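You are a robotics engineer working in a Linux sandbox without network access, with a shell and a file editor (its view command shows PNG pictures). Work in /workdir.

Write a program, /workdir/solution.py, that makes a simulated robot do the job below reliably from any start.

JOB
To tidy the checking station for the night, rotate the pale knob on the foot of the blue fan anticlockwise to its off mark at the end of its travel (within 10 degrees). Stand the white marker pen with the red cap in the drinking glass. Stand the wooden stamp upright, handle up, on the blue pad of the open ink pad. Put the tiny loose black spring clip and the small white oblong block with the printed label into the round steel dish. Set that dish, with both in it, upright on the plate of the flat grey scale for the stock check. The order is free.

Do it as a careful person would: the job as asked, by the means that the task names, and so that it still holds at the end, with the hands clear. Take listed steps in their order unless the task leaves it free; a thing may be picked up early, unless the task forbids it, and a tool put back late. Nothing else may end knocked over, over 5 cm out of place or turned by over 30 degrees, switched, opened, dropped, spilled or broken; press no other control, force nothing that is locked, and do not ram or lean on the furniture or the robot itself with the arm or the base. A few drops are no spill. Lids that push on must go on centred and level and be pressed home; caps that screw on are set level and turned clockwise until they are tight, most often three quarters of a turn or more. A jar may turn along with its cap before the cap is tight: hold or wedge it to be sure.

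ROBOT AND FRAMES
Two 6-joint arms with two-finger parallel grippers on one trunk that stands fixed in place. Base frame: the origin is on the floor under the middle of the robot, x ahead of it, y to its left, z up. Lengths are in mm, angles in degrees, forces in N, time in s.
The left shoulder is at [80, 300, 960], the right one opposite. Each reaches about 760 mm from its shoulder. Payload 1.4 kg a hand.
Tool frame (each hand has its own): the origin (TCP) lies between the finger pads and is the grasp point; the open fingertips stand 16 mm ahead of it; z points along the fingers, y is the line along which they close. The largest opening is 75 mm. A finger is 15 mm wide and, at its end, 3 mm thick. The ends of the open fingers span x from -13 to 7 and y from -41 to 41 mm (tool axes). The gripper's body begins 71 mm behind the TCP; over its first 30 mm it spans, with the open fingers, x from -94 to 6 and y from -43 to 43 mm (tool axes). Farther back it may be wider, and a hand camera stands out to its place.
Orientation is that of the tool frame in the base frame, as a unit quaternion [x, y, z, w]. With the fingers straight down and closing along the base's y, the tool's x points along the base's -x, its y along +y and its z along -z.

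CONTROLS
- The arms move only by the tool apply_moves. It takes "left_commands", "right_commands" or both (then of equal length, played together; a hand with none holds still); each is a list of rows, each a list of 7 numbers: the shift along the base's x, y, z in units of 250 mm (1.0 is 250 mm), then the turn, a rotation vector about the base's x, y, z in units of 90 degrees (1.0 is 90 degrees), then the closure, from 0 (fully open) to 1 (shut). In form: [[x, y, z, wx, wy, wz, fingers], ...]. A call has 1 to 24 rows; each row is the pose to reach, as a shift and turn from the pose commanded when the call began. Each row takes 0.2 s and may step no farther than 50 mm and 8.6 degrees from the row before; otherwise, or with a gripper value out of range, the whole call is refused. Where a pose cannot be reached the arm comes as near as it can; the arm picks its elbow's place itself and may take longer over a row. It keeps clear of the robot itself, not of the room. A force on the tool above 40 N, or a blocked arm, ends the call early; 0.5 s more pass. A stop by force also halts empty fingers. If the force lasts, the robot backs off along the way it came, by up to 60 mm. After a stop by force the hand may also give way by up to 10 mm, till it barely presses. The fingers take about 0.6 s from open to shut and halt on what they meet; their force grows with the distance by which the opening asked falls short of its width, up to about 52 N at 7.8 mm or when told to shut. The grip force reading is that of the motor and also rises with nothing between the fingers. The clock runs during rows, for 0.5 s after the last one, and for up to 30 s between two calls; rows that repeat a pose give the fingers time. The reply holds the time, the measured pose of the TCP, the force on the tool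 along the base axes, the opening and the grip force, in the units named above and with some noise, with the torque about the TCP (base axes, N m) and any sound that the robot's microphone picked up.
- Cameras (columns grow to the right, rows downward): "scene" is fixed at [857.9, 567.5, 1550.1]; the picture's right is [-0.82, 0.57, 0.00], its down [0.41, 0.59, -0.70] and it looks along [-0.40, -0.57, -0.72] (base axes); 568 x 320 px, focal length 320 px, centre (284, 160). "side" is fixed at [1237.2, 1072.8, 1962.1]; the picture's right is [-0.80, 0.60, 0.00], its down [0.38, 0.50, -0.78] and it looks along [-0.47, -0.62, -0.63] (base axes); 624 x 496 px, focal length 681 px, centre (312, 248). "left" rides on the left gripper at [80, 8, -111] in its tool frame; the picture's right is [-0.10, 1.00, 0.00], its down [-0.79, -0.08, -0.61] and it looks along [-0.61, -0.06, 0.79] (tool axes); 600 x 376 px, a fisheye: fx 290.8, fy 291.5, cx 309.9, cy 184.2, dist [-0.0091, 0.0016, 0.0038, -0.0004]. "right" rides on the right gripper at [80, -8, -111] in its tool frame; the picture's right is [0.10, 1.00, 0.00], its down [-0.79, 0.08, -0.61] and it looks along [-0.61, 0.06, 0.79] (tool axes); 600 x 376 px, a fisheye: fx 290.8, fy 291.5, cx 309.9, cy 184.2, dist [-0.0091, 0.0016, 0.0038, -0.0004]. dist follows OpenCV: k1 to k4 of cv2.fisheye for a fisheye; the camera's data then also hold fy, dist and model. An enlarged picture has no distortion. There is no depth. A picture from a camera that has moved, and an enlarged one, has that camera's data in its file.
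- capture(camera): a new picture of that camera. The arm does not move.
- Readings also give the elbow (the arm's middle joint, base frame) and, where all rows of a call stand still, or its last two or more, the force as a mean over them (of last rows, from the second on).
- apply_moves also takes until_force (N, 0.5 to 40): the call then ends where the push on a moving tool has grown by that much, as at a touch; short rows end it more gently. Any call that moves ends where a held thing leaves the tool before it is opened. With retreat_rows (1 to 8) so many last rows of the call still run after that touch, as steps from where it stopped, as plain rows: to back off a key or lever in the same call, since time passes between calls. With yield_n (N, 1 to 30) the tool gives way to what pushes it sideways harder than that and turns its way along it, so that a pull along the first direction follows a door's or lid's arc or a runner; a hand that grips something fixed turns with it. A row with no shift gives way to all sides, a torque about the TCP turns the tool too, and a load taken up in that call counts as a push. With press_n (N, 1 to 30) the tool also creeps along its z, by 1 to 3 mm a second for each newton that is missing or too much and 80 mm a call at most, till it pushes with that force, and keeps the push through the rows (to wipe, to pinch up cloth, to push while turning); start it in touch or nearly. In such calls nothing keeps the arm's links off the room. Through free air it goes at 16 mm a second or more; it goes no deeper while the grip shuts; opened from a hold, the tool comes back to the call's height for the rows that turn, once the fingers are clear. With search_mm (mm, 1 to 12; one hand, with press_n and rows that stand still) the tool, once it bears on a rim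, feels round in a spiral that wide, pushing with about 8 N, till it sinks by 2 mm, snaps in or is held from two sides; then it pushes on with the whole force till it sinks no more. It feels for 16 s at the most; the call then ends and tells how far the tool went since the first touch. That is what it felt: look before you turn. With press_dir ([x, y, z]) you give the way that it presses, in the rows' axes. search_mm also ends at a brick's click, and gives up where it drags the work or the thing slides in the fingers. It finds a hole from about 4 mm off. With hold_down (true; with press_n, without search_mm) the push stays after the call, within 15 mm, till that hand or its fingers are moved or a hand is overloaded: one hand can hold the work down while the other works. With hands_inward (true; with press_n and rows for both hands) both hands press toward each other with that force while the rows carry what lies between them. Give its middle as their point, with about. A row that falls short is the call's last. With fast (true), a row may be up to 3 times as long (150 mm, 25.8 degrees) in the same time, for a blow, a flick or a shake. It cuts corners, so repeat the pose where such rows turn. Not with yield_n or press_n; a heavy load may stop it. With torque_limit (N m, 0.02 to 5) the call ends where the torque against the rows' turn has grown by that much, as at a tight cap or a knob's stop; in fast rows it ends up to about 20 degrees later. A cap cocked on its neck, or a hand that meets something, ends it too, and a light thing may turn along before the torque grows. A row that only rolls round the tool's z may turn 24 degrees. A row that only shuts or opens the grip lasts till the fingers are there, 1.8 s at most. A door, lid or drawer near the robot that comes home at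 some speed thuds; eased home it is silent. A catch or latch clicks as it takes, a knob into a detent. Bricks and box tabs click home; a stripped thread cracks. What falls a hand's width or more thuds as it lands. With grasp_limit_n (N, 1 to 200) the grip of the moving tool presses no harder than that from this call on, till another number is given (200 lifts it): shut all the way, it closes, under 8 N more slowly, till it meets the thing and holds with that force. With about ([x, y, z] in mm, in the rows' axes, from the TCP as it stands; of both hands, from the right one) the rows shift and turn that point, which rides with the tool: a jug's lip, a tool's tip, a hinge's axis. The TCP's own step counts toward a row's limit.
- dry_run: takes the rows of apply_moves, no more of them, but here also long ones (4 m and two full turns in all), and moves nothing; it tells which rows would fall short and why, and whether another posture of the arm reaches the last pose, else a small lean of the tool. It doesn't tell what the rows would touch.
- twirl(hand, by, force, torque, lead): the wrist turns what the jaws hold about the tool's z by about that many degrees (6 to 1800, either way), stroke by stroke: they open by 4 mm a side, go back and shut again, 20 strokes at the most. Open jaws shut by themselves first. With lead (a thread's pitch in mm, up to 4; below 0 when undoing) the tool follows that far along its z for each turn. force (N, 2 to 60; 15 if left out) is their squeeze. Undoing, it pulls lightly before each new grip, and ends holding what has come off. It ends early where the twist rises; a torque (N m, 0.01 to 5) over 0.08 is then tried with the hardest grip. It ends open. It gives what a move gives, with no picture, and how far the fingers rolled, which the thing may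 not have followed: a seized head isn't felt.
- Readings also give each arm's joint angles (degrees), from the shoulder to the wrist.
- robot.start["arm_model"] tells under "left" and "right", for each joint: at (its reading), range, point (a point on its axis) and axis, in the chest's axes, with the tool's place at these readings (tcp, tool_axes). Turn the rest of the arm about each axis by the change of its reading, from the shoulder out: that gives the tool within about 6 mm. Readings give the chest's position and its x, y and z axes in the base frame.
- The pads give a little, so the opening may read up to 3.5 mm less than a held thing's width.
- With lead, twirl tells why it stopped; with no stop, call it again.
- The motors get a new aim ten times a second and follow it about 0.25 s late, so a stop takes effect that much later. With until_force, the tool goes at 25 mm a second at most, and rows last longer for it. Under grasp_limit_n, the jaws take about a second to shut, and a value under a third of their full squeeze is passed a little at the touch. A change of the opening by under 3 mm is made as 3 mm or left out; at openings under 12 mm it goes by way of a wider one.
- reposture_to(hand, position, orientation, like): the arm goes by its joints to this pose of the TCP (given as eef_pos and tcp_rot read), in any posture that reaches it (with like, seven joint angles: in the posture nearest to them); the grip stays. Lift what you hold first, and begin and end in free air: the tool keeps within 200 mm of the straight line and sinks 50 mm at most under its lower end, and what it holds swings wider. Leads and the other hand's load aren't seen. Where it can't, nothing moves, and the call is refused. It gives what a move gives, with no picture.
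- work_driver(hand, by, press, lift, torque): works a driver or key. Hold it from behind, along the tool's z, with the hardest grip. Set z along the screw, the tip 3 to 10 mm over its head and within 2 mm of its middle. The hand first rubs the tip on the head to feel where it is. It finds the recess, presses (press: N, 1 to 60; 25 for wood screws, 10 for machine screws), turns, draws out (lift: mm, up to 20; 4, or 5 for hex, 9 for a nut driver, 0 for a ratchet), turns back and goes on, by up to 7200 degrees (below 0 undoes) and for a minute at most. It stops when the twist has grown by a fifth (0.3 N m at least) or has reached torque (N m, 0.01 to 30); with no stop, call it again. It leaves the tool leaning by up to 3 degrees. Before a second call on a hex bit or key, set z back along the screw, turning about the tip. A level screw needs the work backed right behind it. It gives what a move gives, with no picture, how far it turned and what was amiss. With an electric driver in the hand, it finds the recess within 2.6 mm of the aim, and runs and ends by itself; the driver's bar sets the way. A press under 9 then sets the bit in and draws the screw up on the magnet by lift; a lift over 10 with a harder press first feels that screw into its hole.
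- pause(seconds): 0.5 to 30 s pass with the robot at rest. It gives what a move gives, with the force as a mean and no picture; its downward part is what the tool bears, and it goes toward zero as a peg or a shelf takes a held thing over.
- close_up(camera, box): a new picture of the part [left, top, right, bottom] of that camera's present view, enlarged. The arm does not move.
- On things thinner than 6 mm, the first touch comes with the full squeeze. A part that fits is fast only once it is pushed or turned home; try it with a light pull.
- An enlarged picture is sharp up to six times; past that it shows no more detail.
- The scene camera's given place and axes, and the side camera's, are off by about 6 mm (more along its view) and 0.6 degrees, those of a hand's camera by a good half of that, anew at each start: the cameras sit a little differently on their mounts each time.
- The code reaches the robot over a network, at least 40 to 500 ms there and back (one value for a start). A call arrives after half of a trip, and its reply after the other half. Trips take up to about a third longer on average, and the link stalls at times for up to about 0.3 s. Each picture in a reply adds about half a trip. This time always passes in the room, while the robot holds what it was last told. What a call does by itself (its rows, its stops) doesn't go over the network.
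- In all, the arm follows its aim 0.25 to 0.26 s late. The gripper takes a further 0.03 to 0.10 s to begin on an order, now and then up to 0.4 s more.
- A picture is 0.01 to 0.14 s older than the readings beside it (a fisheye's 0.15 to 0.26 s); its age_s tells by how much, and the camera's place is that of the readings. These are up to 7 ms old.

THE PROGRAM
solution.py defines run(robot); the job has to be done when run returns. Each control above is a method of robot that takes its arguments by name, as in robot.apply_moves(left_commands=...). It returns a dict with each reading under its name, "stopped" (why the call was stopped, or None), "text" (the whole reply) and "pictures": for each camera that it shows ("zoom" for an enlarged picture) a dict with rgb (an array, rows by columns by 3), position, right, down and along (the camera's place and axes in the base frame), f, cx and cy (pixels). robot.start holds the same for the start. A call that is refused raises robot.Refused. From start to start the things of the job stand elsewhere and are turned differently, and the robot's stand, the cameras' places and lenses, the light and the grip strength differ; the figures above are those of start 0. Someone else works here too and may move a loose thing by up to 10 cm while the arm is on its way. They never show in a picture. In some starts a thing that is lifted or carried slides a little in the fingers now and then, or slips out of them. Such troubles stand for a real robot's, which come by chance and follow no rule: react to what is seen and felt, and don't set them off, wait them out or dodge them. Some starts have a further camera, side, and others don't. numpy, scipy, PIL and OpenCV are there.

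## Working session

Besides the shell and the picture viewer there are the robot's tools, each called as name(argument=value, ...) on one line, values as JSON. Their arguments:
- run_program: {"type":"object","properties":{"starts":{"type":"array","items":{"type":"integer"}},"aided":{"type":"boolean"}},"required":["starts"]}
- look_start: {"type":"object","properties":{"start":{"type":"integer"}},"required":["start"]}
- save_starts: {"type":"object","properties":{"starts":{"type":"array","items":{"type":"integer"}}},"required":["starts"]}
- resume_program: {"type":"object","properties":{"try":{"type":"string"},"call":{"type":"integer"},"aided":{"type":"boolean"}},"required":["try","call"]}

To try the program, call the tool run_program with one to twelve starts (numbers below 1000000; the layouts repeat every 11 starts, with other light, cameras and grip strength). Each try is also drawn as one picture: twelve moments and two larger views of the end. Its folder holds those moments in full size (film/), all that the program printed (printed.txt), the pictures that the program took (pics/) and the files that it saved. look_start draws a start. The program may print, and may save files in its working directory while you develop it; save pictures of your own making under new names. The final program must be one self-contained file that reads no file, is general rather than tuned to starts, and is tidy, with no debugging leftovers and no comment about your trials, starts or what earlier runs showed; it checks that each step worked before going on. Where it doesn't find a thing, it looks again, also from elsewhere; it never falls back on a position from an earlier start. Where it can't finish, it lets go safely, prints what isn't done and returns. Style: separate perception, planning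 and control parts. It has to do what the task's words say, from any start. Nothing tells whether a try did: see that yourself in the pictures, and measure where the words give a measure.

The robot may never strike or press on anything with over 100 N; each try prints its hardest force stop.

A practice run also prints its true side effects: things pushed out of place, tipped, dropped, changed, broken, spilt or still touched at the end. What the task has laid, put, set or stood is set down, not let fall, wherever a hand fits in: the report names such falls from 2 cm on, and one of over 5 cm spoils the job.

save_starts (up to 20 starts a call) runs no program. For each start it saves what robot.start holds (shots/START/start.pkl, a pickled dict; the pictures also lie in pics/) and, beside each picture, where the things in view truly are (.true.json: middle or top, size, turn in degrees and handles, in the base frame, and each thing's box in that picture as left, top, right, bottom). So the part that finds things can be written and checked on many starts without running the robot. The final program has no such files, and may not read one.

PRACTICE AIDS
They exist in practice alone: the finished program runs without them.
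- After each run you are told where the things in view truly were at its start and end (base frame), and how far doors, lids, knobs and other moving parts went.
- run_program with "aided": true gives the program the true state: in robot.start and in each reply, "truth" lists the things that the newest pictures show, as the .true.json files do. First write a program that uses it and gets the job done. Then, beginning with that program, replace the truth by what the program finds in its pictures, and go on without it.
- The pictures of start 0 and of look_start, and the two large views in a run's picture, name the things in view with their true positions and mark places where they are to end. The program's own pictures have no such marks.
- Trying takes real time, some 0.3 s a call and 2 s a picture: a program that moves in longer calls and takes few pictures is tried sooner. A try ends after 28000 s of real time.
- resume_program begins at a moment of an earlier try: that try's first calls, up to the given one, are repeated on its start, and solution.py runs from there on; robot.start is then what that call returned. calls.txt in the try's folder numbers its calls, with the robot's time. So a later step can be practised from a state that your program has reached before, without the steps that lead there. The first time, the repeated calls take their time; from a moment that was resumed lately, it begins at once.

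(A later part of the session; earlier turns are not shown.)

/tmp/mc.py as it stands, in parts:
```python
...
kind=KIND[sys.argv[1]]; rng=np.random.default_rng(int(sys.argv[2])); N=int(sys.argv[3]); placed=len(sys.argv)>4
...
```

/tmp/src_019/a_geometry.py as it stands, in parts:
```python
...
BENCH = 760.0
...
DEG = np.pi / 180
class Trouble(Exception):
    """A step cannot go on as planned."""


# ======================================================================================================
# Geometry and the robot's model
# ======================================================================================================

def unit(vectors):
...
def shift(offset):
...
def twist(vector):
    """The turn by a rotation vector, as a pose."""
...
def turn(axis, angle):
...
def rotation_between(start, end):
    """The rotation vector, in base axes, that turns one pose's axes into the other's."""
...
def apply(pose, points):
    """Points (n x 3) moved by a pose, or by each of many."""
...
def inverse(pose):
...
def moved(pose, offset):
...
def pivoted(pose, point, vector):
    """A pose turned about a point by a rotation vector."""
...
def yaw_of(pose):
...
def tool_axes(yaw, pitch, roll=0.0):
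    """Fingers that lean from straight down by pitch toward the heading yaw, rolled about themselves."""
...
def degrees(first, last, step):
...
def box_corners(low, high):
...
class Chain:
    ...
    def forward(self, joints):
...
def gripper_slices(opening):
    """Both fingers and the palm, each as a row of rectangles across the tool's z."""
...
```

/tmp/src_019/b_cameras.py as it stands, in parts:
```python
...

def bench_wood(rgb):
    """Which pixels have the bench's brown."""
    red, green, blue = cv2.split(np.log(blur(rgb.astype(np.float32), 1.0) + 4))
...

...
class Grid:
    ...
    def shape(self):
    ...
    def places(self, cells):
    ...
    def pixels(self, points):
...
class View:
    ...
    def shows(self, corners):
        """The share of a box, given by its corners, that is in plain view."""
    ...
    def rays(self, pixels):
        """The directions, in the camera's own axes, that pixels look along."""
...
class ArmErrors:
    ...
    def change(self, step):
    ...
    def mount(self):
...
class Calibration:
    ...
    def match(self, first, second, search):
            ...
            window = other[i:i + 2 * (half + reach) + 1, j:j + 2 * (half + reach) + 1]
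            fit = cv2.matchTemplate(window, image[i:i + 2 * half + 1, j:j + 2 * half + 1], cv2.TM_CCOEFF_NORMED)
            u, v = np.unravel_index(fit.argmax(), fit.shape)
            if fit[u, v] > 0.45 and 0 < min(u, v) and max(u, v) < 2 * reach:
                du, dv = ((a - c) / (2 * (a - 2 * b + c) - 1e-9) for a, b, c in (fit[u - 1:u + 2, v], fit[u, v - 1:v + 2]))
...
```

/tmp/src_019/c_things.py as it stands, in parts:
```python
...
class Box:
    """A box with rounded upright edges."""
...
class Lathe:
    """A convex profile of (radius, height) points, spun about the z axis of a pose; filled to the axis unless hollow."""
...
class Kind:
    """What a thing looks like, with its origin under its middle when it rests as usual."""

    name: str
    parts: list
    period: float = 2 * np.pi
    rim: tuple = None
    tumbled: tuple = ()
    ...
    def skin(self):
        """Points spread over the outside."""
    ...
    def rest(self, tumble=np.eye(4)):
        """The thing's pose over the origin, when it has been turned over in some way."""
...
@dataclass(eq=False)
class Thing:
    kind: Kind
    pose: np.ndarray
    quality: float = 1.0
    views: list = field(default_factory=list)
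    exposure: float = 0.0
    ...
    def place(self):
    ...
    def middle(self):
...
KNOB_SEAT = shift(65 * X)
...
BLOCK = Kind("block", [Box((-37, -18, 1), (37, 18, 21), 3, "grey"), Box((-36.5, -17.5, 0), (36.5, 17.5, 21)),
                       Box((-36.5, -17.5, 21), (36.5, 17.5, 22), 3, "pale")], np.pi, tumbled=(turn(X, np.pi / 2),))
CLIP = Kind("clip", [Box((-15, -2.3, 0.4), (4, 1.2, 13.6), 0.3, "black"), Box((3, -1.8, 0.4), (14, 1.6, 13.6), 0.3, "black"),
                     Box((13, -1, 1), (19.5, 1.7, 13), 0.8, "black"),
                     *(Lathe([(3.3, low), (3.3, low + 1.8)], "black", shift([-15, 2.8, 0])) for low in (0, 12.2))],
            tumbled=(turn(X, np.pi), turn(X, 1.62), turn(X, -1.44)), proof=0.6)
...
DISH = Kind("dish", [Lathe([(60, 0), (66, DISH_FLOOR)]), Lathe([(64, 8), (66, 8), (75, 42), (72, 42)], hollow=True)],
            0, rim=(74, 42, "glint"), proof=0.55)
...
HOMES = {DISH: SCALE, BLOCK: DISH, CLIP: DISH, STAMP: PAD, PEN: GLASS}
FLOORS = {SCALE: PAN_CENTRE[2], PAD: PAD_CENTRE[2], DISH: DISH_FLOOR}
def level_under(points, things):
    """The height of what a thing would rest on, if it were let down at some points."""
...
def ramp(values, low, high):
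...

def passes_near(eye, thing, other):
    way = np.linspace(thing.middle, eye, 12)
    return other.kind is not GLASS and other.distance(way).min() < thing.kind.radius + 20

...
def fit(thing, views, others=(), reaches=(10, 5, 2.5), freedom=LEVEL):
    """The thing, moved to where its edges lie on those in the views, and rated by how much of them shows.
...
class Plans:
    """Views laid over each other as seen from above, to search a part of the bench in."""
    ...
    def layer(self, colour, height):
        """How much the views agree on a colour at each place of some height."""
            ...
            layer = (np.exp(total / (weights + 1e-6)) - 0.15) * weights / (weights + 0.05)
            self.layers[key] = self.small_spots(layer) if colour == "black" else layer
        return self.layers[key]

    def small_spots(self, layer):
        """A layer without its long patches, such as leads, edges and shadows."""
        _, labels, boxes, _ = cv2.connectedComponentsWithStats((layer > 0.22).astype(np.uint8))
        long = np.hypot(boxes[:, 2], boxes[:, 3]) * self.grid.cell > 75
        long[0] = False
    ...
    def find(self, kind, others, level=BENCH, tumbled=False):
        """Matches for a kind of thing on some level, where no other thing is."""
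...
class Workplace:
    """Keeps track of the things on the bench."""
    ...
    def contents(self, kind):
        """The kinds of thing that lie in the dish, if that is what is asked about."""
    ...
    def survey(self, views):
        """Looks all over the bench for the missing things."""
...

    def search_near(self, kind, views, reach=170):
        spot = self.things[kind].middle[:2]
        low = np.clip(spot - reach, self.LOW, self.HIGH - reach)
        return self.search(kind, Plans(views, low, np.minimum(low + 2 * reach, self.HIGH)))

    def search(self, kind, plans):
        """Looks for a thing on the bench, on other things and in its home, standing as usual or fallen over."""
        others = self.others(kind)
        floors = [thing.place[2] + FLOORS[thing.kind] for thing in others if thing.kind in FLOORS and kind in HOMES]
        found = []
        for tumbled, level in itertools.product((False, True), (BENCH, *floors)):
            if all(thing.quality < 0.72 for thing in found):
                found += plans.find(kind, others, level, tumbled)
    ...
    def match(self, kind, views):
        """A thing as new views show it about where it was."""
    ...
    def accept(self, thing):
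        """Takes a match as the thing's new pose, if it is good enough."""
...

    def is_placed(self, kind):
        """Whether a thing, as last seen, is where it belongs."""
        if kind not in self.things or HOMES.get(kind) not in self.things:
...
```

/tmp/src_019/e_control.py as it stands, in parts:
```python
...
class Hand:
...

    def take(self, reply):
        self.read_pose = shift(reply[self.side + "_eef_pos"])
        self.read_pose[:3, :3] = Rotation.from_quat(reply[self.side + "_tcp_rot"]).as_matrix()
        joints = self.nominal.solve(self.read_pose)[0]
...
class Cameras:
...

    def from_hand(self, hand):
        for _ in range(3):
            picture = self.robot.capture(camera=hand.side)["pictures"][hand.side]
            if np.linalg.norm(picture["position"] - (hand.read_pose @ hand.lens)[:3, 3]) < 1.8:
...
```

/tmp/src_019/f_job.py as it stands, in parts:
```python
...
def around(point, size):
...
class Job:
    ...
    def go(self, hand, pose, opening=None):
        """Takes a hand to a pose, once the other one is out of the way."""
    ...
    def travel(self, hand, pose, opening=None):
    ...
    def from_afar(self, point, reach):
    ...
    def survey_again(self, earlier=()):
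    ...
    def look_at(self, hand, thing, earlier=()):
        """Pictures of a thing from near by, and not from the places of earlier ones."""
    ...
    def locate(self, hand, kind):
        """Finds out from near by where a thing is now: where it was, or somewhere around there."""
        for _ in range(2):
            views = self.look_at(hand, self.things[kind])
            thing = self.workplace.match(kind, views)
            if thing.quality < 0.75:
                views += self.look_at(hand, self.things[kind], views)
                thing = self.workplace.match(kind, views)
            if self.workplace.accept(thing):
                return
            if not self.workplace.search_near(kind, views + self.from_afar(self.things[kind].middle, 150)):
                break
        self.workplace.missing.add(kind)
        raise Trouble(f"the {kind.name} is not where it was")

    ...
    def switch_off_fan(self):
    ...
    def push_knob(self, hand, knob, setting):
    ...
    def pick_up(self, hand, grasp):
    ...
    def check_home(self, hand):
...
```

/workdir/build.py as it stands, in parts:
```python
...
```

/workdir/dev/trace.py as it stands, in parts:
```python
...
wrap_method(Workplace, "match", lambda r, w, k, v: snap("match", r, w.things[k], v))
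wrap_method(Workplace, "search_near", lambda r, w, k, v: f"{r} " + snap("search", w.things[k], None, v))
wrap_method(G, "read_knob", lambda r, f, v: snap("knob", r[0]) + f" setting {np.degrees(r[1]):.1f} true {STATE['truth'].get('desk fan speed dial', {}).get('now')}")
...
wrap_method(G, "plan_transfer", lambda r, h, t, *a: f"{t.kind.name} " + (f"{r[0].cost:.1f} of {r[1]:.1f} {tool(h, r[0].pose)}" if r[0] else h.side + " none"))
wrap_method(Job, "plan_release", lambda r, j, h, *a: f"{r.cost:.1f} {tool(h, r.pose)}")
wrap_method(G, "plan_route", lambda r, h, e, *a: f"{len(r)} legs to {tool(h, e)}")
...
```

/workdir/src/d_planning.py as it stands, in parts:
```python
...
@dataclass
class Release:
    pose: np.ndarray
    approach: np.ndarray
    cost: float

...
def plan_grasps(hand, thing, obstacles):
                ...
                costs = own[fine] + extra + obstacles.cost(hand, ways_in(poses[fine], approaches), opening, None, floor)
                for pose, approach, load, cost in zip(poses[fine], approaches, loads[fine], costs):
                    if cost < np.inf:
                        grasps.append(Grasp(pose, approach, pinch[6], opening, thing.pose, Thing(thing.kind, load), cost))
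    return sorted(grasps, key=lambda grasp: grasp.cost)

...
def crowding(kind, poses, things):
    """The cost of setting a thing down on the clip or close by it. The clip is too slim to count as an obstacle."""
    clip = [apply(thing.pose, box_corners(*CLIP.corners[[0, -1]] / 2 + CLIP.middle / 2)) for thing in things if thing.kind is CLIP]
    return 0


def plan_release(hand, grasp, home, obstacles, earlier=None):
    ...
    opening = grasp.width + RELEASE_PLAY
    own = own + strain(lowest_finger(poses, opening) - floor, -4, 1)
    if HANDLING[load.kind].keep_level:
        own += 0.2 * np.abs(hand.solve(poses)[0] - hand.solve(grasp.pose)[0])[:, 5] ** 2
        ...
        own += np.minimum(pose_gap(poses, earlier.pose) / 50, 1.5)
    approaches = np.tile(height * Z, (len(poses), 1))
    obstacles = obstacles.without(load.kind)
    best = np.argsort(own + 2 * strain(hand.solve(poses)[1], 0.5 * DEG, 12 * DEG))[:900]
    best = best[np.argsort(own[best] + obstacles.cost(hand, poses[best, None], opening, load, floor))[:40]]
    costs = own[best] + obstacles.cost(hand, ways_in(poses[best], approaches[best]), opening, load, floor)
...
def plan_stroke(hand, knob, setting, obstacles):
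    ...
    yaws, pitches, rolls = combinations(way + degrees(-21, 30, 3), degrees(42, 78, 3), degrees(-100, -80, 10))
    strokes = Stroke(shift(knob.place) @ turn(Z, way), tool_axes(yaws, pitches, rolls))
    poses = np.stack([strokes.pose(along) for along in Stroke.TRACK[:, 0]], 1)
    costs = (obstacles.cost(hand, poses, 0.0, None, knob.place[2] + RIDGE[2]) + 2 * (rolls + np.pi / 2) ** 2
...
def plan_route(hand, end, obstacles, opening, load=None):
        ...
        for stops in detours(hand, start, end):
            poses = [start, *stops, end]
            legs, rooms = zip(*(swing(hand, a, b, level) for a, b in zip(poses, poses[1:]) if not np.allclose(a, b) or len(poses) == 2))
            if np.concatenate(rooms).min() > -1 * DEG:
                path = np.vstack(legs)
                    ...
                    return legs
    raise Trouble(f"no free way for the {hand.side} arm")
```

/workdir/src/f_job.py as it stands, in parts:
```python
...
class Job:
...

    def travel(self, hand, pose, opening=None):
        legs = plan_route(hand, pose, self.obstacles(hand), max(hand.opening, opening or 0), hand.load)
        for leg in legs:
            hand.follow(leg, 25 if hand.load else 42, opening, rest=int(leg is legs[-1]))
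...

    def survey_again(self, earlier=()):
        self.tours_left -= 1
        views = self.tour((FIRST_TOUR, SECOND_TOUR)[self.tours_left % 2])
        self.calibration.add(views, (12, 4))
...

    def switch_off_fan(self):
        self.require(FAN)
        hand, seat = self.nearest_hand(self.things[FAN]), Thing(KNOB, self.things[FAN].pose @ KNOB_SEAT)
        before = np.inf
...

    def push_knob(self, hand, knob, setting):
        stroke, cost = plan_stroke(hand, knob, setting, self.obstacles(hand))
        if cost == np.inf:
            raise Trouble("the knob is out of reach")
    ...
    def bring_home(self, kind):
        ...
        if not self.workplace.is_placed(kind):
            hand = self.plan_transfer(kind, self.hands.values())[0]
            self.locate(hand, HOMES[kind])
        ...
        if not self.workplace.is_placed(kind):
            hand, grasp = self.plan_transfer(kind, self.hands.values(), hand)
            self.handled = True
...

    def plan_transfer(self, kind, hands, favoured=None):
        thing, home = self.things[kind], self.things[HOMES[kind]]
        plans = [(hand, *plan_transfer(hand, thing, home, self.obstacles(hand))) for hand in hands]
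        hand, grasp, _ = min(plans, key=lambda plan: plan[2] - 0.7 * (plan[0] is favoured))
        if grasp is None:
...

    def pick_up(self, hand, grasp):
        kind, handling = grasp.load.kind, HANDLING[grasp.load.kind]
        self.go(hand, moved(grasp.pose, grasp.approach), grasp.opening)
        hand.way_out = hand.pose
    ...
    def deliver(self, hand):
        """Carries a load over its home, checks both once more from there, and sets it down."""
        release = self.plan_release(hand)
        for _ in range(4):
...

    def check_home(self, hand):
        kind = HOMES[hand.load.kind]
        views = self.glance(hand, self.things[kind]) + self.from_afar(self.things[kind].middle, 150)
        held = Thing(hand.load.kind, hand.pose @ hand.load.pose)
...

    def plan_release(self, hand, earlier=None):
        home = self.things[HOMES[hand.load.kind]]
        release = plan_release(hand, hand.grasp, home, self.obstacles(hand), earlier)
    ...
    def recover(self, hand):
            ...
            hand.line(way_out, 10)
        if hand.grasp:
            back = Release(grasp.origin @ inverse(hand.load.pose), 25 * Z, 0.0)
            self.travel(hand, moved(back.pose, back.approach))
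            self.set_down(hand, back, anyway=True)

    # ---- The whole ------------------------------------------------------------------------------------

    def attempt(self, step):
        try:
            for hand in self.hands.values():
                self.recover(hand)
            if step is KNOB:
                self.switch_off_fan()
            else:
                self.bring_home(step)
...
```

```bash
cd /workdir && python - <<'E'
import re
def sub(path, old, new):
    s=open(path).read(); assert s.count(old)==1,(path,old,s.count(old)); open(path,'w').write(s.replace(old,new))
d='src/d_planning.py'
sub(d,'''    """The cost of setting a thing down on the clip or close by it. The clip is too slim to count as an obstacle."""
    clip = [apply(thing.pose, box_corners(*CLIP.corners[[0, -1]] / 2 + CLIP.middle / 2)) for thing in things if thing.kind is CLIP]
    return 0
''','''    """The cost of setting a thing down on the clip or close by it, which is too slim to show as an obstacle."""
    cost = np.zeros(len(poses))
    for thing in things:
        if thing.kind is CLIP:
            points = apply(inverse(poses) @ thing.pose, CLIP.skin[::2])
            cost += 5 * ramp(Thing(kind, np.eye(4)).distance(points).min(-1), 12, -2)
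    return cost
''')
sub(d,'''    own = own + strain(lowest_finger(poses, opening) - floor, -4, 1)
''','''    obstacles = obstacles.without(load.kind)
    own = own + strain(lowest_finger(poses, opening) - floor, -4, 1) + crowding(load.kind, targets, obstacles.things)
''')
sub(d,'''    approaches = np.tile(height * Z, (len(poses), 1))
    obstacles = obstacles.without(load.kind)
''','''    approaches = np.tile(height * Z, (len(poses), 1))
''')
sub(d,'''    strokes = Stroke(shift(knob.place) @ turn(Z, way), tool_axes(yaws, pitches, rolls))
''','''    leverage = 2.5 * ramp(setting, 70 * DEG, 50 * DEG)
    strokes = Stroke(shift(knob.place) @ turn(Z, way) @ shift(-leverage * Y), tool_axes(yaws, pitches, rolls))
''')
c='src/c_things.py'
sub(c,'''    def search_near(self, kind, views, reach=170):
        spot = self.things[kind].middle[:2]
        low = np.clip(spot - reach, self.LOW, self.HIGH - reach)
        return self.search(kind, Plans(views, low, np.minimum(low + 2 * reach, self.HIGH)))

    def search(self, kind, plans):
        """Looks for a thing on the bench, on other things and in its home, standing as usual or fallen over."""
        others = self.others(kind)
        floors = [thing.place[2] + FLOORS[thing.kind] for thing in others if thing.kind in FLOORS and kind in HOMES]
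        found = []
        for tumbled, level in itertools.product((False, True), (BENCH, *floors)):
''','''    def search_near(self, lost, views, reach=170):
        """Looks for a thing around the place where it was last seen."""
        self.things[lost.kind] = lost
        low = np.clip(lost.middle[:2] - reach, self.LOW, self.HIGH - reach)
        return self.search(lost.kind, Plans(views, low, np.minimum(low + 2 * reach, self.HIGH)))

    def search(self, kind, plans):
        """Looks for a thing on the bench, on other things and in its home, standing as usual or fallen over."""
        others = self.others(kind)
        floors = [thing.place[2] + FLOORS[thing.kind] for thing in others if thing.kind in FLOORS and kind in HOMES]
        last = level_under(self.things[kind].middle[None], others)[0] if kind in self.things else BENCH
        rests = itertools.product((False, True), (BENCH, *floors))
        found = []
        for tumbled, level in sorted(rests, key=lambda rest: rest[1] != last):
''')
f='src/f_job.py'
sub(f,'''        for _ in range(2):
            views = self.look_at(hand, self.things[kind])
            thing = self.workplace.match(kind, views)
            if thing.quality < 0.75:
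                views += self.look_at(hand, self.things[kind], views)
                thing = self.workplace.match(kind, views)
            if self.workplace.accept(thing):
                return
            if not self.workplace.search_near(kind, views + self.from_afar(self.things[kind].middle, 150)):
                break
        self.workplace.missing.add(kind)
''','''        last, all_views = self.things[kind], []
        for _ in range(3):
            views = self.look_at(hand, self.things[kind])
            thing = self.workplace.match(kind, views)
            if thing.quality < 0.75:
                views += self.look_at(hand, self.things[kind], views)
                thing = self.workplace.match(kind, views)
            if self.workplace.accept(thing) or (self.things[kind] is last and self.workplace.is_covered(kind)):
                return
            all_views += views + self.from_afar(last.middle, 150)
            if not self.workplace.search_near(last, all_views):
                break
        self.things[kind] = last
        self.workplace.missing.add(kind)
''')
sub(c,'''    def is_placed(self, kind):
''','''    def is_covered(self, kind):
        """Whether this is the clip, in the dish, with the block lying over it."""
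        return (kind is CLIP and self.contents(DISH) == [CLIP, BLOCK]
                and self.things[BLOCK].distance(self.things[CLIP].middle[None])[0] < 3)

    def is_placed(self, kind):
''')
t='dev/trace.py'
sub(t,'''lambda r, w, k, v: f"{r} " + snap("search", w.things[k], None, v))''','''lambda r, w, k, v: f"{r} " + snap("search", w.things[k.kind], None, v))''')
E
python build.py lib; sed -i 's/w.search_near(b.kind,views)/w.search_near(b,views)/' /tmp/c3.py
cat > /tmp/c5.py <<'E'
import sys; sys.path.insert(0,'/workdir/tools')
from replay import *
t,b,views,others,T=load_fit('runs/019_start121/fit_341_search_clip.pkl')
_,b,_,_,_=load_fit('runs/019_start121/fit_337_match_clip.pkl')
w=Workplace(); w.things.update({o.kind:o for o in others}); w.things[b.kind]=b; w.missing.clear()
print(w.is_covered(CLIP), w.things[BLOCK].distance(b.middle[None]))
t0=time.process_time();print(w.search_near(b,views),w.things[CLIP].middle,w.things[CLIP].quality,time.process_time()-t0)
E
OMP_NUM_THREADS=1 python /tmp/c5.py
```

```text
True [-6.17]
True [445.31 142.52 781.  ] 0.7406429584340568 13.436753359
```

```bash
cd /workdir && cat >> /tmp/c5.py <<'E'
P=Plans(views,b.middle[:2]-170,b.middle[:2]+170); others=w.others(CLIP); lv=level_under(b.middle[None],others)[0]; print(lv)
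for tb in (False,True):
    for f in P.find(CLIP,others,lv,tb): print(tb,f.middle,np.degrees(yaw_of(f.pose)).round(),round(f.quality,2),round(f.exposure,2))
L=P.layer('black',lv+7); key=list(P.layers); P.layers={}; P.small_spots=lambda x:x; L0=P.layer('black',lv+7)
cv2.imwrite('v/v1.png',cv2.resize(np.hstack([L0,L]).clip(0,1)*255,None,fx=3,fy=3))
E
OMP_NUM_THREADS=1 python /tmp/c5.py
```

```text
True [-6.17]
True [445.31 142.52 781.  ] 0.7406429584340568 11.950815826
791.5
False [459.34   4.96 798.5 ] 132.0 0.24 2.74
False [466.5   -0.97 798.5 ] -40.0 0.19 3.68
False [463.19   8.04 798.5 ] -61.0 0.16 3.32
False [483.36 -20.95 798.5 ] 149.0 0.44 4.24
False [483.17 -16.02 798.5 ] -27.0 0.4 3.94
False [559.52  38.65 798.5 ] -50.0 0.16 3.25
False [568.77  19.64 798.5 ] 127.0 0.16 3.02
False [528.07 -68.7  798.5 ] -61.0 0.02 2.74
False [456.01 -12.   798.5 ] -173.0 0.1 3.13
False [574.79  16.35 798.5 ] -72.0 0.15 2.75
False [574.01   5.47 798.5 ] 111.0 0.15 2.94
False [465.48 -25.17 798.5 ] -112.0 0.14 3.78
True [463.3   3.2 798.5] 129.0 0.21 2.99
True [454.38  14.25 798.5 ] 68.0 0.27 3.31
True [462.65  -0.15 798.5 ] -53.0 0.21 3.43
True [476.94 -19.96 798.5 ] -62.0 0.23 3.85
True [567.61  28.83 798.5 ] 129.0 0.17 3.27
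True [463.07   7.28 798.5 ] -80.0 0.25 3.49
True [560.05  31.2  798.5 ] -49.0 0.17 3.5
True [455.49  -5.84 798.5 ] -178.0 0.1 2.41
True [465.44 -10.42 798.5 ] -14.0 0.18 3.61
True [578.26   5.17 798.5 ] 104.0 0.13 2.76
True [537.77 -75.61 798.5 ] 83.0 0.1 1.05
True [496.32  51.64 798.5 ] 5.0 0.14 3.8
True [534.18 -71.45 796.02] 119.0 0.02 1.56
True [457.    -6.79 796.02] -168.0 0.11 2.2
True [463.     5.45 796.02] 135.0 0.27 2.14
True [462.65   2.65 796.02] -39.0 0.22 2.43
True [579.66  10.   796.02] 103.0 0.2 1.75
True [561.61  29.21 796.02] -25.0 0.13 2.7
True [487.62  40.45 796.02] -59.0 0.06 1.4
True [570.02  28.91 796.02] 125.0 0.25 1.76
True [485.95 -18.1  796.02] -40.0 0.36 3.29
True [455.95   5.06 796.02] 108.0 0.15 3.55
True [550.5   24.91 796.02] -152.0 0.08 2.27
True [535.51 -71.59 796.02] 74.0 0.03 1.41
True [536.55 -68.61 796.58] 119.0 0.02 1.67
True [454.21  -3.89 796.58] -180.0 0.17 2.44
True [461.81   4.31 796.58] -46.0 0.22 2.46
True [448.76  10.65 796.58] -114.0 0.21 2.76
True [547.25  22.   796.58] -148.0 0.11 2.17
True [479.28 -22.09 796.58] -69.0 0.26 3.74
True [455.49   3.62 796.58] 116.0 0.14 3.39
True [533.98 -79.24 796.58] 73.0 0.18 0.55
True [491.04  37.37 796.58] -59.0 0.08 2.48
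True [468.54  32.3  796.58] 67.0 0.16 2.48
True [576.15   2.15 796.58] 101.0 0.15 2.86
True [566.78  29.05 796.58] -56.0 0.23 2.83[ WARN:0@19.533] global loadsave.cpp:1063 imwrite_ Unsupported depth image for selected encoder is fallbacked to CV_8U.
```

View /workdir/v/v1.png

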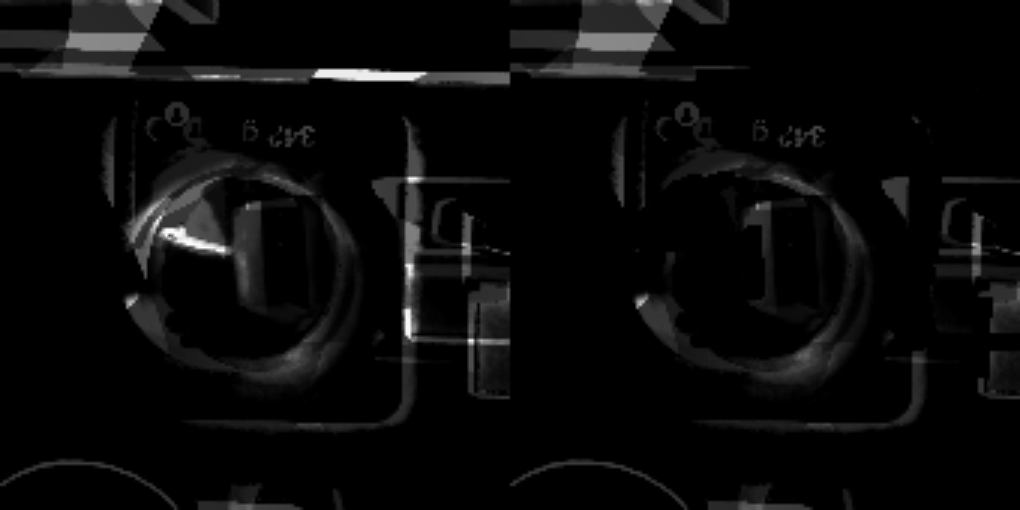

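```bash
cd /workdir && python - <<'E'
def sub(path, old, new):
    s=open(path).read(); assert s.count(old)==1,(path,old,s.count(old)); open(path,'w').write(s.replace(old,new))
c='src/c_things.py'
sub(c,'''            self.layers[key] = self.small_spots(layer) if colour == "black" else layer
        return self.layers[key]

    def small_spots(self, layer):
        """A layer without its long patches, such as leads, edges and shadows."""
        _, labels, boxes, _ = cv2.connectedComponentsWithStats((layer > 0.22).astype(np.uint8))
''','''            if colour == "black":
                layer = np.maximum(self.small_spots(layer, 0.22), 0.6 * self.small_spots(layer, 0.5))
            self.layers[key] = layer
        return self.layers[key]

    def small_spots(self, layer, threshold):
        """A layer without its long patches, such as leads, edges and shadows."""
        _, labels, boxes, _ = cv2.connectedComponentsWithStats((layer > threshold).astype(np.uint8))
''')
E
python build.py lib
cat > /tmp/c6.py <<'E'
import sys,glob; sys.path.insert(0,'/workdir/tools')
from replay import *
import re
for f in sorted(glob.glob('runs/01[5-9]_start*/fit_*_search_clip.pkl')):
    t,b,views,others,T=load_fit(f)
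    prev=[g for g in sorted(glob.glob(f.rsplit('/',1)[0]+'/fit_*_match_clip.pkl')) if g<f][-2:]
    b=load_fit(prev[0])[1]
    w=Workplace(); w.things.update({o.kind:o for o in others}); w.things[b.kind]=b; w.missing.clear()
    t0=time.process_time(); r=w.search_near(b,views); n=w.things[CLIP]
    print(f[5:],'from',b.middle.round(),'old',t.middle.round(),'new',r,n.middle.round(),round(n.quality,2),'true',T['spare clip']['centre'],f'{time.process_time()-t0:.0f}s',flush=True)
E
OMP_NUM_THREADS=1 python /tmp/c6.py &
cat > /tmp/c7.py <<'E'
import sys,glob; sys.path.insert(0,'/workdir/tools')
from replay import *
for d in sorted(glob.glob('runs/019_start*'))[:11]:
    hands,cams,C,views=replay_survey(replay_run(d))
    w=Workplace(); t0=time.process_time(); w.survey(views)
    print(d,[k.name for k in w.missing],w.things[CLIP].middle.round(),round(w.things[CLIP].quality,2),f'{time.process_time()-t0:.0f}s',re.search(r'clip \[.*?\] [0-9.]+',open(d+'/log.txt').read()).group(0),flush=True)
E
sed -i '1a import re' /tmp/c7.py; OMP_NUM_THREADS=1 python /tmp/c7.py; wait
```

```text
016_start108/fit_168_search_clip.pkl from [651.  18. 767.] old [635.  84. 767.] new True [636.  84. 767.] 0.89 true [638.0, 68.0, 767.0] 1s
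018_start101/fit_108_search_clip.pkl from [646. -48. 767.] old [641.  33. 767.] new True [641.  33. 767.] 0.85 true [648.0, 32.0, 767.0] 1s
018_start115/fit_199_search_clip.pkl from [654.  20. 767.] old [644. -37. 767.] new True [644. -37. 767.] 0.92 true [640.0, -56.0, 767.0] 1s
019_start120/fit_165_search_clip.pkl from [595.  44. 767.] old [595.  44. 767.] new True [608. -52. 767.] 0.92 true [617.0, -46.0, 767.0] 1s
019_start121/fit_341_search_clip.pkl from [502.  -4. 798.] old [445. 143. 781.] new True [491. -43. 798.] 0.89 true [482.0, -35.0, 799.0] 1s
runs/019_start115 [] [653.  20. 767.] 0.82 15s clip [651.  19.] 0.82
019_start121/fit_349_search_clip.pkl from [445. 143. 781.] old [447. -21. 797.] new True [447. -21. 797.] 0.77 true [482.0, -35.0, 799.0] 19s
019_start121/fit_442_search_clip.pkl from [721. 523. 767.] old [721. 523. 767.] new False [721. 523. 767.] 1.0 true [482.0, -35.0, 799.0] 7s
019_start127/fit_096_search_clip.pkl from [ 592. -163.  767.] old [539. -87. 767.] new True [539. -87. 767.] 0.89 true [548.0, -77.0, 767.0] 1s
019_start129/fit_376_search_clip.pkl from [420. -56. 802.] old [ 284. -202.  767.] new True [ 284. -202.  767.] 0.79 true [432.0, -52.0, 799.0] 9s
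runs/019_start120 [] [595.  44. 767.] 0.86 17s clip [594.  43.] 0.86
019_start129/fit_393_search_clip.pkl from [ 280. -199.  767.] old [ 280. -199.  767.] new False [ 280. -199.  767.] 1.0 true [432.0, -52.0, 799.0] 12s
runs/019_start121 [] [662.  40. 767.] 0.84 15s clip [660.  39.] 0.84
runs/019_start122 [] [641.  -4. 767.] 0.84 18s clip [639.  -6.] 0.84
runs/019_start123 [] [644. -48. 767.] 0.8 30s clip [643. -49.] 0.80
runs/019_start124 [] [595. -10. 767.] 0.81 16s clip [594. -11.] 0.81Traceback (most recent call last):
  File "/tmp/c7.py", line 5, in <module>
    hands,cams,C,views=replay_survey(replay_run(d))
                       ~~~~~~~~~~~~~^^^^^^^^^^^^^^^
  File "/workdir/tools/replay.py", line 186, in replay_survey
    for s,h in hands.items(): h.errors.sightings=find_fingertips([v for v in views if v.station.side==s],h.lens,75)
                                                 ~~~~~~~~~~~~~~~^^^^^^^^^^^^^^^^^^^^^^^^^^^^^^^^^^^^^^^^^^^^^^^^^^^
  File "/workdir/tools/lib.py", line 475, in find_fingertips
    brightest = blur(np.max([other.rgb.mean(-1) for other in views], 0).astype(np.float32), 0.8)
                     ~~~~~~^^^^^^^^^^^^^^^^^^^^^^^^^^^^^^^^^^^^^^^^^^^^
    return _wrapreduction(a, np.maximum, 'max', axis, None, out,
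                          keepdims=keepdims, initial=initial, where=where)
    return ufunc.reduce(obj, axis, dtype, out, **passkwargs)
           ~~~~~~~~~~~~^^^^^^^^^^^^^^^^^^^^^^^^^^^^^^^^^^^^^
ValueError: setting an array element with a sequence. The requested array has an inhomogeneous shape after 1 dimensions. The detected shape was (13,) + inhomogeneous part.
```

```bash
cd /workdir && awk 'length>120{print FILENAME":"FNR": "$0}' src/*.py; python - <<'E'
import ast,re,collections
s=open('/workdir/tools/lib.py').read(); t=ast.parse(s)
names=collections.Counter(re.findall(r'[A-Za-z_]\w*',s))
for n in ast.walk(t):
    if isinstance(n,(ast.FunctionDef,ast.ClassDef)) and names[n.name]<2: print('unused',n.name)
    if isinstance(n,ast.Name) and isinstance(n.ctx,ast.Store) and names[n.id]<2: print('unused var',n.id,n.lineno)
    if isinstance(n,ast.Attribute) and isinstance(n.ctx,ast.Store) and names[n.attr]<2: print('unused attr',n.attr,n.lineno)
for f in ast.walk(t):
    if isinstance(f,ast.FunctionDef):
        loads={n.id for n in ast.walk(f) if isinstance(n,ast.Name) and isinstance(n.ctx,ast.Load)}
        for n in ast.walk(f):
            if isinstance(n,ast.Name) and isinstance(n.ctx,ast.Store) and n.id not in loads and n.id!='_': print('local unused',f.name,n.id)
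        for a in f.args.args:
            if a.arg not in loads and a.arg!='self': print('arg unused',f.name,a.arg)
E
```

```text
src/b_cameras.py:197:         tool = self.chain.forward(joints) @ inverse(self.nominal.forward(station.joints)) @ station.read @ inverse(self.lens)
src/b_cameras.py:280:                 du, dv = ((a - c) / (2 * (a - 2 * b + c) - 1e-9) for a, b, c in (fit[u - 1:u + 2, v], fit[u, v - 1:v + 2]))
src/b_cameras.py:332:             yield ((here - there) * weight).ravel(), slopes.reshape(-1, 12), np.r_[at[views[0].station], at[views[1].station]]
src/b_cameras.py:359:                 station.pose = shift(station.pose[:3, 3] + change[:3]) @ twist(change[3:]) @ shift(-station.pose[:3, 3]) @ station.pose
src/c_things.py:22:     """A convex profile of (radius, height) points, spun about the z axis of a pose; filled to the axis unless hollow."""
src/c_things.py:71:         return moved(tumble, -apply(tumble, self.middle[None])[0] * (1, 1, 0) - apply(tumble, self.vertices)[:, 2].min() * Z)
src/c_things.py:109: CLIP = Kind("clip", [Box((-15, -2.3, 0.4), (4, 1.2, 13.6), 0.3, "black"), Box((3, -1.8, 0.4), (14, 1.6, 13.6), 0.3, "black"),
src/c_things.py:127: FAN = Kind("fan", [Lathe([(104, 3), (104, 12), (85, 20), (28, 36)], "blue"), Lathe([(34.5, 10), (34.5, 36)], "blue", KNOB_SEAT),
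src/c_things.py:136:                            Lathe([(7.5, 54), (7.5, 59)], "red", shift([2, -21, 0])), Box((-12, -30, 44), (16, 25, 56), 12)],
src/c_things.py:177:         return points, unit(np.cross(np.roll(points, -1, 0) - np.roll(points, 1, 0), points - eye)), np.full(count, kind.rim[2])
src/c_things.py:198:             if other is not part and (other.colour == part.colour or other.vertices[:, 2].mean() > part.vertices[:, 2].mean() + 1):
src/c_things.py:215:         evidence = ramp(np.minimum(light[..., 0], light[..., -1]) - light[..., width - 1:width + 2].mean(-1), 0.03, 0.25)
src/c_things.py:357:             yield kind.rim[2], kind.rim[1], (off < 1.6) / np.sum(off < 1.6) - (np.abs(off - 7) < 3) / np.sum(np.abs(off - 7) < 3)
src/c_things.py:385:                 yield Thing(kind, moved(poses[index], np.r_[self.grid.places((row, column)), level]), scores[index, row, column])
src/c_things.py:402:     size = {view: view.shows(corners) ** 2 * view.focal[0] / np.linalg.norm(thing.middle - view.place) for view in views}
src/c_things.py:432:         columns, rows = np.moveaxis(np.clip(self.grid.pixels(points).round(), 0, np.array(self.grid.shape[::-1]) - 1), -1, 0)
src/d_planning.py:35:         """The gap left by an arm's body, and that left by its fingers and their load, which may come down on a floor."""
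src/d_planning.py:77:     cost = (3 * strain(room, 3 * DEG, 18 * DEG) + 4 * strain(-rays[:, 2], 0.3, 0.95) + ranges / 250 + 0.2 * np.abs(rolls)
src/d_planning.py:188:                         grasps.append(Grasp(pose, approach, pinch[6], opening, thing.pose, Thing(thing.kind, load), cost))
src/d_planning.py:339:     about_base = shift(base) @ turn(Z, shares * (bearing(hand, end[:3, 3]) - bearing(hand, start[:3, 3]))) @ shift(-base)
src/d_planning.py:365:             legs, rooms = zip(*(swing(hand, a, b, level) for a, b in zip(poses, poses[1:]) if not np.allclose(a, b) or len(poses) == 2))
src/e_control.py:66:         poses = self.nominal.forward(np.clip(aims, self.chain.limits[:, 0] + 0.5 * DEG, self.chain.limits[:, 1] - 0.5 * DEG))
src/e_control.py:70:             size = max(np.linalg.norm(pose[:3, 3] - last[:3, 3]) / 48, np.linalg.norm(rotation_between(last, pose)) / (8.3 * DEG))
src/e_control.py:193:             hulls = [apply(tool, np.vstack(pair)) for slices in gripper_slices(hand.opening) for pair in zip(slices, slices[1:])]
src/e_control.py:210:         """A new, enlarged picture of the part of a view that holds some points, in a list that is empty if none does."""
unused __post_init__
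```

```bash
cd /workdir && cat > /tmp/tidy.py <<'E'
def sub(path, old, new):
    s=open(path).read(); assert s.count(old)==1,(path,old,s.count(old)); open(path,'w').write(s.replace(old,new))
a,b,c,d,e,f=('src/'+n for n in ('a_geometry.py','b_cameras.py','c_things.py','d_planning.py','e_control.py','f_job.py'))
sub(b,'''        tool = self.chain.forward(joints) @ inverse(self.nominal.forward(station.joints)) @ station.read @ inverse(self.lens)
        pose = tool @ self.mount()
''','''        error = self.chain.forward(joints) @ inverse(self.nominal.forward(station.joints))
        pose = error @ station.read @ inverse(self.lens) @ self.mount()
''')
sub(b,'''                du, dv = ((a - c) / (2 * (a - 2 * b + c) - 1e-9) for a, b, c in (fit[u - 1:u + 2, v], fit[u, v - 1:v + 2]))
''','''                du, dv = peak_offset(*fit[u - 1:u + 2, v]), peak_offset(*fit[u, v - 1:v + 2])
''')
s=open(b).read().replace("fit = cv2.matchTemplate","score = cv2.matchTemplate").replace("np.unravel_index(fit.argmax(), fit.shape)","np.unravel_index(score.argmax(), score.shape)").replace("if fit[u, v] > 0.45","if score[u, v] > 0.45").replace("*fit[u","*score[u"); open(b,'w').write(s)
sub(b,'''def bench_wood(rgb):
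''','''def peak_offset(before, highest, after):
    """How far the top of a parabola through three samples lies from the middle one."""
    return (before - after) / (2 * (before - 2 * highest + after) - 1e-9)


def bench_wood(rgb):
''')
sub(b,'''            yield ((here - there) * weight).ravel(), slopes.reshape(-1, 12), np.r_[at[views[0].station], at[views[1].station]]
''','''            unknowns = np.concatenate([at[view.station] for view in views])
            yield ((here - there) * weight).ravel(), slopes.reshape(-1, 12), unknowns
''')
sub(b,'''                station.pose = shift(station.pose[:3, 3] + change[:3]) @ twist(change[3:]) @ shift(-station.pose[:3, 3]) @ station.pose
''','''                station.pose = moved(pivoted(station.pose, station.pose[:3, 3], change[3:]), change[:3])
''')
sub(c,'''    """A convex profile of (radius, height) points, spun about the z axis of a pose; filled to the axis unless hollow."""
''','''    """A convex profile of (radius, height) points, spun about a pose's z axis; filled to the axis unless hollow."""
''')
sub(c,'''        return moved(tumble, -apply(tumble, self.middle[None])[0] * (1, 1, 0) - apply(tumble, self.vertices)[:, 2].min() * Z)
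''','''        x, y, _ = apply(tumble, self.middle[None])[0]
        return moved(tumble, (-x, -y, -apply(tumble, self.vertices)[:, 2].min()))
''')
sub(c,'''CLIP = Kind("clip", [Box((-15, -2.3, 0.4), (4, 1.2, 13.6), 0.3, "black"), Box((3, -1.8, 0.4), (14, 1.6, 13.6), 0.3, "black"),
''','''CLIP = Kind("clip", [Box((-15, -2.3, 0.4), (4, 1.2, 13.6), 0.3, "black"),
                     Box((3, -1.8, 0.4), (14, 1.6, 13.6), 0.3, "black"),
''')
sub(c,'''FAN = Kind("fan", [Lathe([(104, 3), (104, 12), (85, 20), (28, 36)], "blue"), Lathe([(34.5, 10), (34.5, 36)], "blue", KNOB_SEAT),
''','''FAN = Kind("fan", [Lathe([(104, 3), (104, 12), (85, 20), (28, 36)], "blue"),
                   Lathe([(34.5, 10), (34.5, 36)], "blue", KNOB_SEAT),
''')
sub(c,'''                           Lathe([(7.5, 54), (7.5, 59)], "red", shift([2, -21, 0])), Box((-12, -30, 44), (16, 25, 56), 12)],
               proof=0.4)
''','''                           Lathe([(7.5, 54), (7.5, 59)], "red", shift([2, -21, 0])),
                           Box((-12, -30, 44), (16, 25, 56), 12)], proof=0.4)
''')
sub(c,'''        return points, unit(np.cross(np.roll(points, -1, 0) - np.roll(points, 1, 0), points - eye)), np.full(count, kind.rim[2])
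''','''        tangents = np.roll(points, -1, 0) - np.roll(points, 1, 0)
        return points, unit(np.cross(tangents, points - eye)), np.full(count, kind.rim[2])
''')
sub(c,'''            if other is not part and (other.colour == part.colour or other.vertices[:, 2].mean() > part.vertices[:, 2].mean() + 1):
''','''            higher = other.vertices[:, 2].mean() > part.vertices[:, 2].mean() + 1
            if other is not part and (other.colour == part.colour or higher):
''')
sub(c,'''        evidence = ramp(np.minimum(light[..., 0], light[..., -1]) - light[..., width - 1:width + 2].mean(-1), 0.03, 0.25)
''','''        dip = np.minimum(light[..., 0], light[..., -1]) - light[..., width - 1:width + 2].mean(-1)
        evidence = ramp(dip, 0.03, 0.25)
''')
sub(c,'''            yield kind.rim[2], kind.rim[1], (off < 1.6) / np.sum(off < 1.6) - (np.abs(off - 7) < 3) / np.sum(np.abs(off - 7) < 3)
''','''            inside, around = off < 1.6, np.abs(off - 7) < 3
            yield kind.rim[2], kind.rim[1], inside / inside.sum() - around / around.sum()
''')
sub(c,'''                yield Thing(kind, moved(poses[index], np.r_[self.grid.places((row, column)), level]), scores[index, row, column])
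''','''                yield Thing(kind, moved(poses[index], np.r_[self.grid.places((row, column)), level]))
''')
sub(c,'''    size = {view: view.shows(corners) ** 2 * view.focal[0] / np.linalg.norm(thing.middle - view.place) for view in views}
''','''    size = {view: view.shows(corners) ** 2 * view.focal[0] / np.linalg.norm(thing.middle - view.place)
            for view in views}
''')
sub(c,'''        columns, rows = np.moveaxis(np.clip(self.grid.pixels(points).round(), 0, np.array(self.grid.shape[::-1]) - 1), -1, 0)
        away, above = self.away[rows.astype(int), columns.astype(int)], points[..., 2] - self.TOP
''','''        pixels = np.clip(self.grid.pixels(points).round().astype(int), 0, np.array(self.grid.shape[::-1]) - 1)
        away, above = self.away[pixels[..., 1], pixels[..., 0]], points[..., 2] - self.TOP
''')
sub(c,'''    """What a thing looks like, with its origin under its middle when it rests as usual."""
''','''    """What a thing looks like, with its origin under its middle when it rests as usual.

    It looks the same after a turn by its period. A vessel is known by its rim: a radius, a height and a look. Tumbled
    lists the ways in which it can have fallen over. A match counts if its quality is above the proof.
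    """
''')
sub(c,'''class Thing:
    kind: Kind
''','''class Thing:
    """A thing at some pose, with how well (quality) and how much of it (exposure) some views show there."""

    kind: Kind
''')
sub(c,'''def passes_near(eye, thing, other):
''','''def passes_near(eye, thing, other):
    """Whether another thing could be in the way of a look at a thing."""
''')
sub(d,'''        """The gap left by an arm's body, and that left by its fingers and their load, which may come down on a floor."""
''','''        """The gap left by an arm's body, and that left by its fingers and load, which may come down on a floor."""
''')
sub(d,'''    cost = (3 * strain(room, 3 * DEG, 18 * DEG) + 4 * strain(-rays[:, 2], 0.3, 0.95) + ranges / 250 + 0.2 * np.abs(rolls)
            + 0.1 * np.abs(joints - hand.joints).sum(-1))
''','''    cost = (3 * strain(room, 3 * DEG, 18 * DEG) + 4 * strain(-rays[:, 2], 0.3, 0.95) + ranges / 250
            + 0.2 * np.abs(rolls) + 0.1 * np.abs(joints - hand.joints).sum(-1))
''')
sub(d,'''                for pose, approach, load, cost in zip(poses[fine], approaches, loads[fine], costs):
                    if cost < np.inf:
                        grasps.append(Grasp(pose, approach, pinch[6], opening, thing.pose, Thing(thing.kind, load), cost))
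''','''                grasps += [Grasp(pose, approach, pinch[6], opening, thing.pose, Thing(thing.kind, load), cost)
                           for pose, approach, load, cost in zip(poses[fine], approaches, loads[fine], costs)
                           if cost < np.inf]
''')
sub(d,'''    about_base = shift(base) @ turn(Z, shares * (bearing(hand, end[:3, 3]) - bearing(hand, start[:3, 3]))) @ shift(-base)
''','''    sweep = bearing(hand, end[:3, 3]) - bearing(hand, start[:3, 3])
    about_base = shift(base) @ turn(Z, shares * sweep) @ shift(-base)
''')
sub(d,'''            poses = [start, *stops, end]
            legs, rooms = zip(*(swing(hand, a, b, level) for a, b in zip(poses, poses[1:]) if not np.allclose(a, b) or len(poses) == 2))
''','''            stretches = [(a, b) for a, b in zip([start, *stops], [*stops, end]) if not stops or not np.allclose(a, b)]
            legs, rooms = zip(*(swing(hand, a, b, level) for a, b in stretches))
''')
sub(d,'''class Release:
    pose''','''class Release:
    """Where the tool is to let go of its load, and the offset that it comes in from."""

    pose''')
sub(e,'''        poses = self.nominal.forward(np.clip(aims, self.chain.limits[:, 0] + 0.5 * DEG, self.chain.limits[:, 1] - 0.5 * DEG))
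''','''        lowest, highest = self.chain.limits.T
        poses = self.nominal.forward(np.clip(aims, lowest + 0.5 * DEG, highest - 0.5 * DEG))
''')
sub(e,'''            size = max(np.linalg.norm(pose[:3, 3] - last[:3, 3]) / 48, np.linalg.norm(rotation_between(last, pose)) / (8.3 * DEG))
''','''            size = max(np.linalg.norm(pose[:3, 3] - last[:3, 3]) / 48,
                       np.linalg.norm(rotation_between(last, pose)) / (8.3 * DEG))
''')
sub(e,'''            hulls = [apply(tool, np.vstack(pair)) for slices in gripper_slices(hand.opening) for pair in zip(slices, slices[1:])]
''','''            hulls = [apply(tool, np.vstack(pair))
                     for slices in gripper_slices(hand.opening) for pair in zip(slices, slices[1:])]
''')
sub(e,'''        """A new, enlarged picture of the part of a view that holds some points, in a list that is empty if none does."""
''','''        """A new, enlarged picture of the part of a view that holds some points, in a list; empty if no part does."""
''')
sub(e,'''    def from_hand(self, hand):
''','''    def from_hand(self, hand):
        """A new picture from a hand's camera, once the arm has come to rest."""
''')
sub(e,'''    def take(self, reply):
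''','''    def take(self, reply):
        """Notes the readings in a reply."""
''')
sub(f,'''        if hand.grasp:
            back = Release(grasp.origin @ inverse(hand.load.pose), 25 * Z, 0.0)
            self.travel(hand, moved(back.pose, back.approach))
            self.set_down(hand, back, anyway=True)
''','''        if hand.grasp:
            self.put_back(hand)

    def put_back(self, hand):
        """Sets a load down where it came from or, if no way leads there, right under the hand."""
        back = Release(hand.grasp.origin @ inverse(hand.load.pose), 25 * Z, 0.0)
        try:
            self.travel(hand, moved(back.pose, back.approach))
        except NoWay:
            points = apply(hand.pose @ hand.load.pose, hand.load.kind.vertices)
            height = np.min(points[:, 2] - level_under(points, self.obstacles(hand).things))
            back = Release(moved(hand.pose, -height * Z), height * Z, 0.0)
        self.set_down(hand, back, anyway=True)
''')
sub(a,'''    """A step cannot go on as planned."""
''','''    """A step cannot go on as planned."""


class NoWay(Trouble):
    """No free way leads to where an arm is to go."""
''')
sub(d,'''raise Trouble(f"no free way''','''raise NoWay(f"no free way''')
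sub(f,'''    def travel(self, hand, pose, opening=None):
''','''    def travel(self, hand, pose, opening=None):
        """Takes a hand to a pose along a planned route; the fingers move to the opening on the way."""
''')
sub(f,'''    def survey_again(self, earlier=()):
''','''    def survey_again(self, earlier=()):
        """Looks for the missing things from other places."""
''')
sub(f,'''    def switch_off_fan(self):
''','''    def switch_off_fan(self):
        """Reads the knob and pushes it round, until it is seen to stand at the off mark."""
''')
sub(f,'''    def push_knob(self, hand, knob, setting):
''','''    def push_knob(self, hand, knob, setting):
        """One push at the knob's ridge, aimed by a last look from right before it."""
''')
sub(f,'''    def plan_transfer(self, kind, hands, favoured=None):
        thing, home = self.things[kind], self.things[HOMES[kind]]
        plans = [(hand, *plan_transfer(hand, thing, home, self.obstacles(hand))) for hand in hands]
''','''    def choose_grasp(self, kind, favoured=None):
        """The hand and the grasp that bring a thing home most easily."""
        thing, home = self.things[kind], self.things[HOMES[kind]]
        plans = [(hand, *plan_transfer(hand, thing, home, self.obstacles(hand))) for hand in self.hands.values()]
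''')
sub(f,"self.plan_transfer(kind, self.hands.values())[0]","self.choose_grasp(kind)[0]")
sub(f,"self.plan_transfer(kind, self.hands.values(), hand)","self.choose_grasp(kind, hand)")
sub(f,'''    def pick_up(self, hand, grasp):
''','''    def pick_up(self, hand, grasp):
        """Closes in on a thing in two aimed stages, grips it, lifts it and checks the hold."""
''')
sub(f,'''    def check_home(self, hand):
''','''    def check_home(self, hand):
        """Looks whether the home of a hand's load is still where it was, and notes its place anew."""
''')
sub(f,'''    def plan_release(self, hand, earlier=None):
''','''    def choose_release(self, hand, earlier=None):
''')
s=open(f).read().replace("self.plan_release(","self.choose_release("); open(f,'w').write(s)
sub(f,'''    def attempt(self, step):
''','''    def attempt(self, step):
        """Tries a step once, and says whether it is done."""
''')
sub('dev/trace.py','wrap_method(Job, "plan_release"','wrap_method(Job, "choose_release"')
E
python /tmp/tidy.py && python build.py trace && awk 'length>120{print FILENAME":"FNR": "$0}' src/*.py; OMP_NUM_THREADS=1 timeout 500 python /tmp/mc.py block 1 6; sed -i 's/\[:11\]/[:2]/' /tmp/c7.py; OMP_NUM_THREADS=1 python /tmp/c7.py
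```

```text
103 [ 642. -325.] yaw 92 near fan 63 cpu 1 r 7.6 of 7.7 p46 j5 -43 j6 -77 r9
block [0.1 0.2 0.3 1.7 1.8 7.7]
runs/019_start115 [] [653.  20. 767.] 0.82 18s clip [651.  19.] 0.82
runs/019_start120 [] [595.  44. 767.] 0.86 18s clip [594.  43.] 0.86
```

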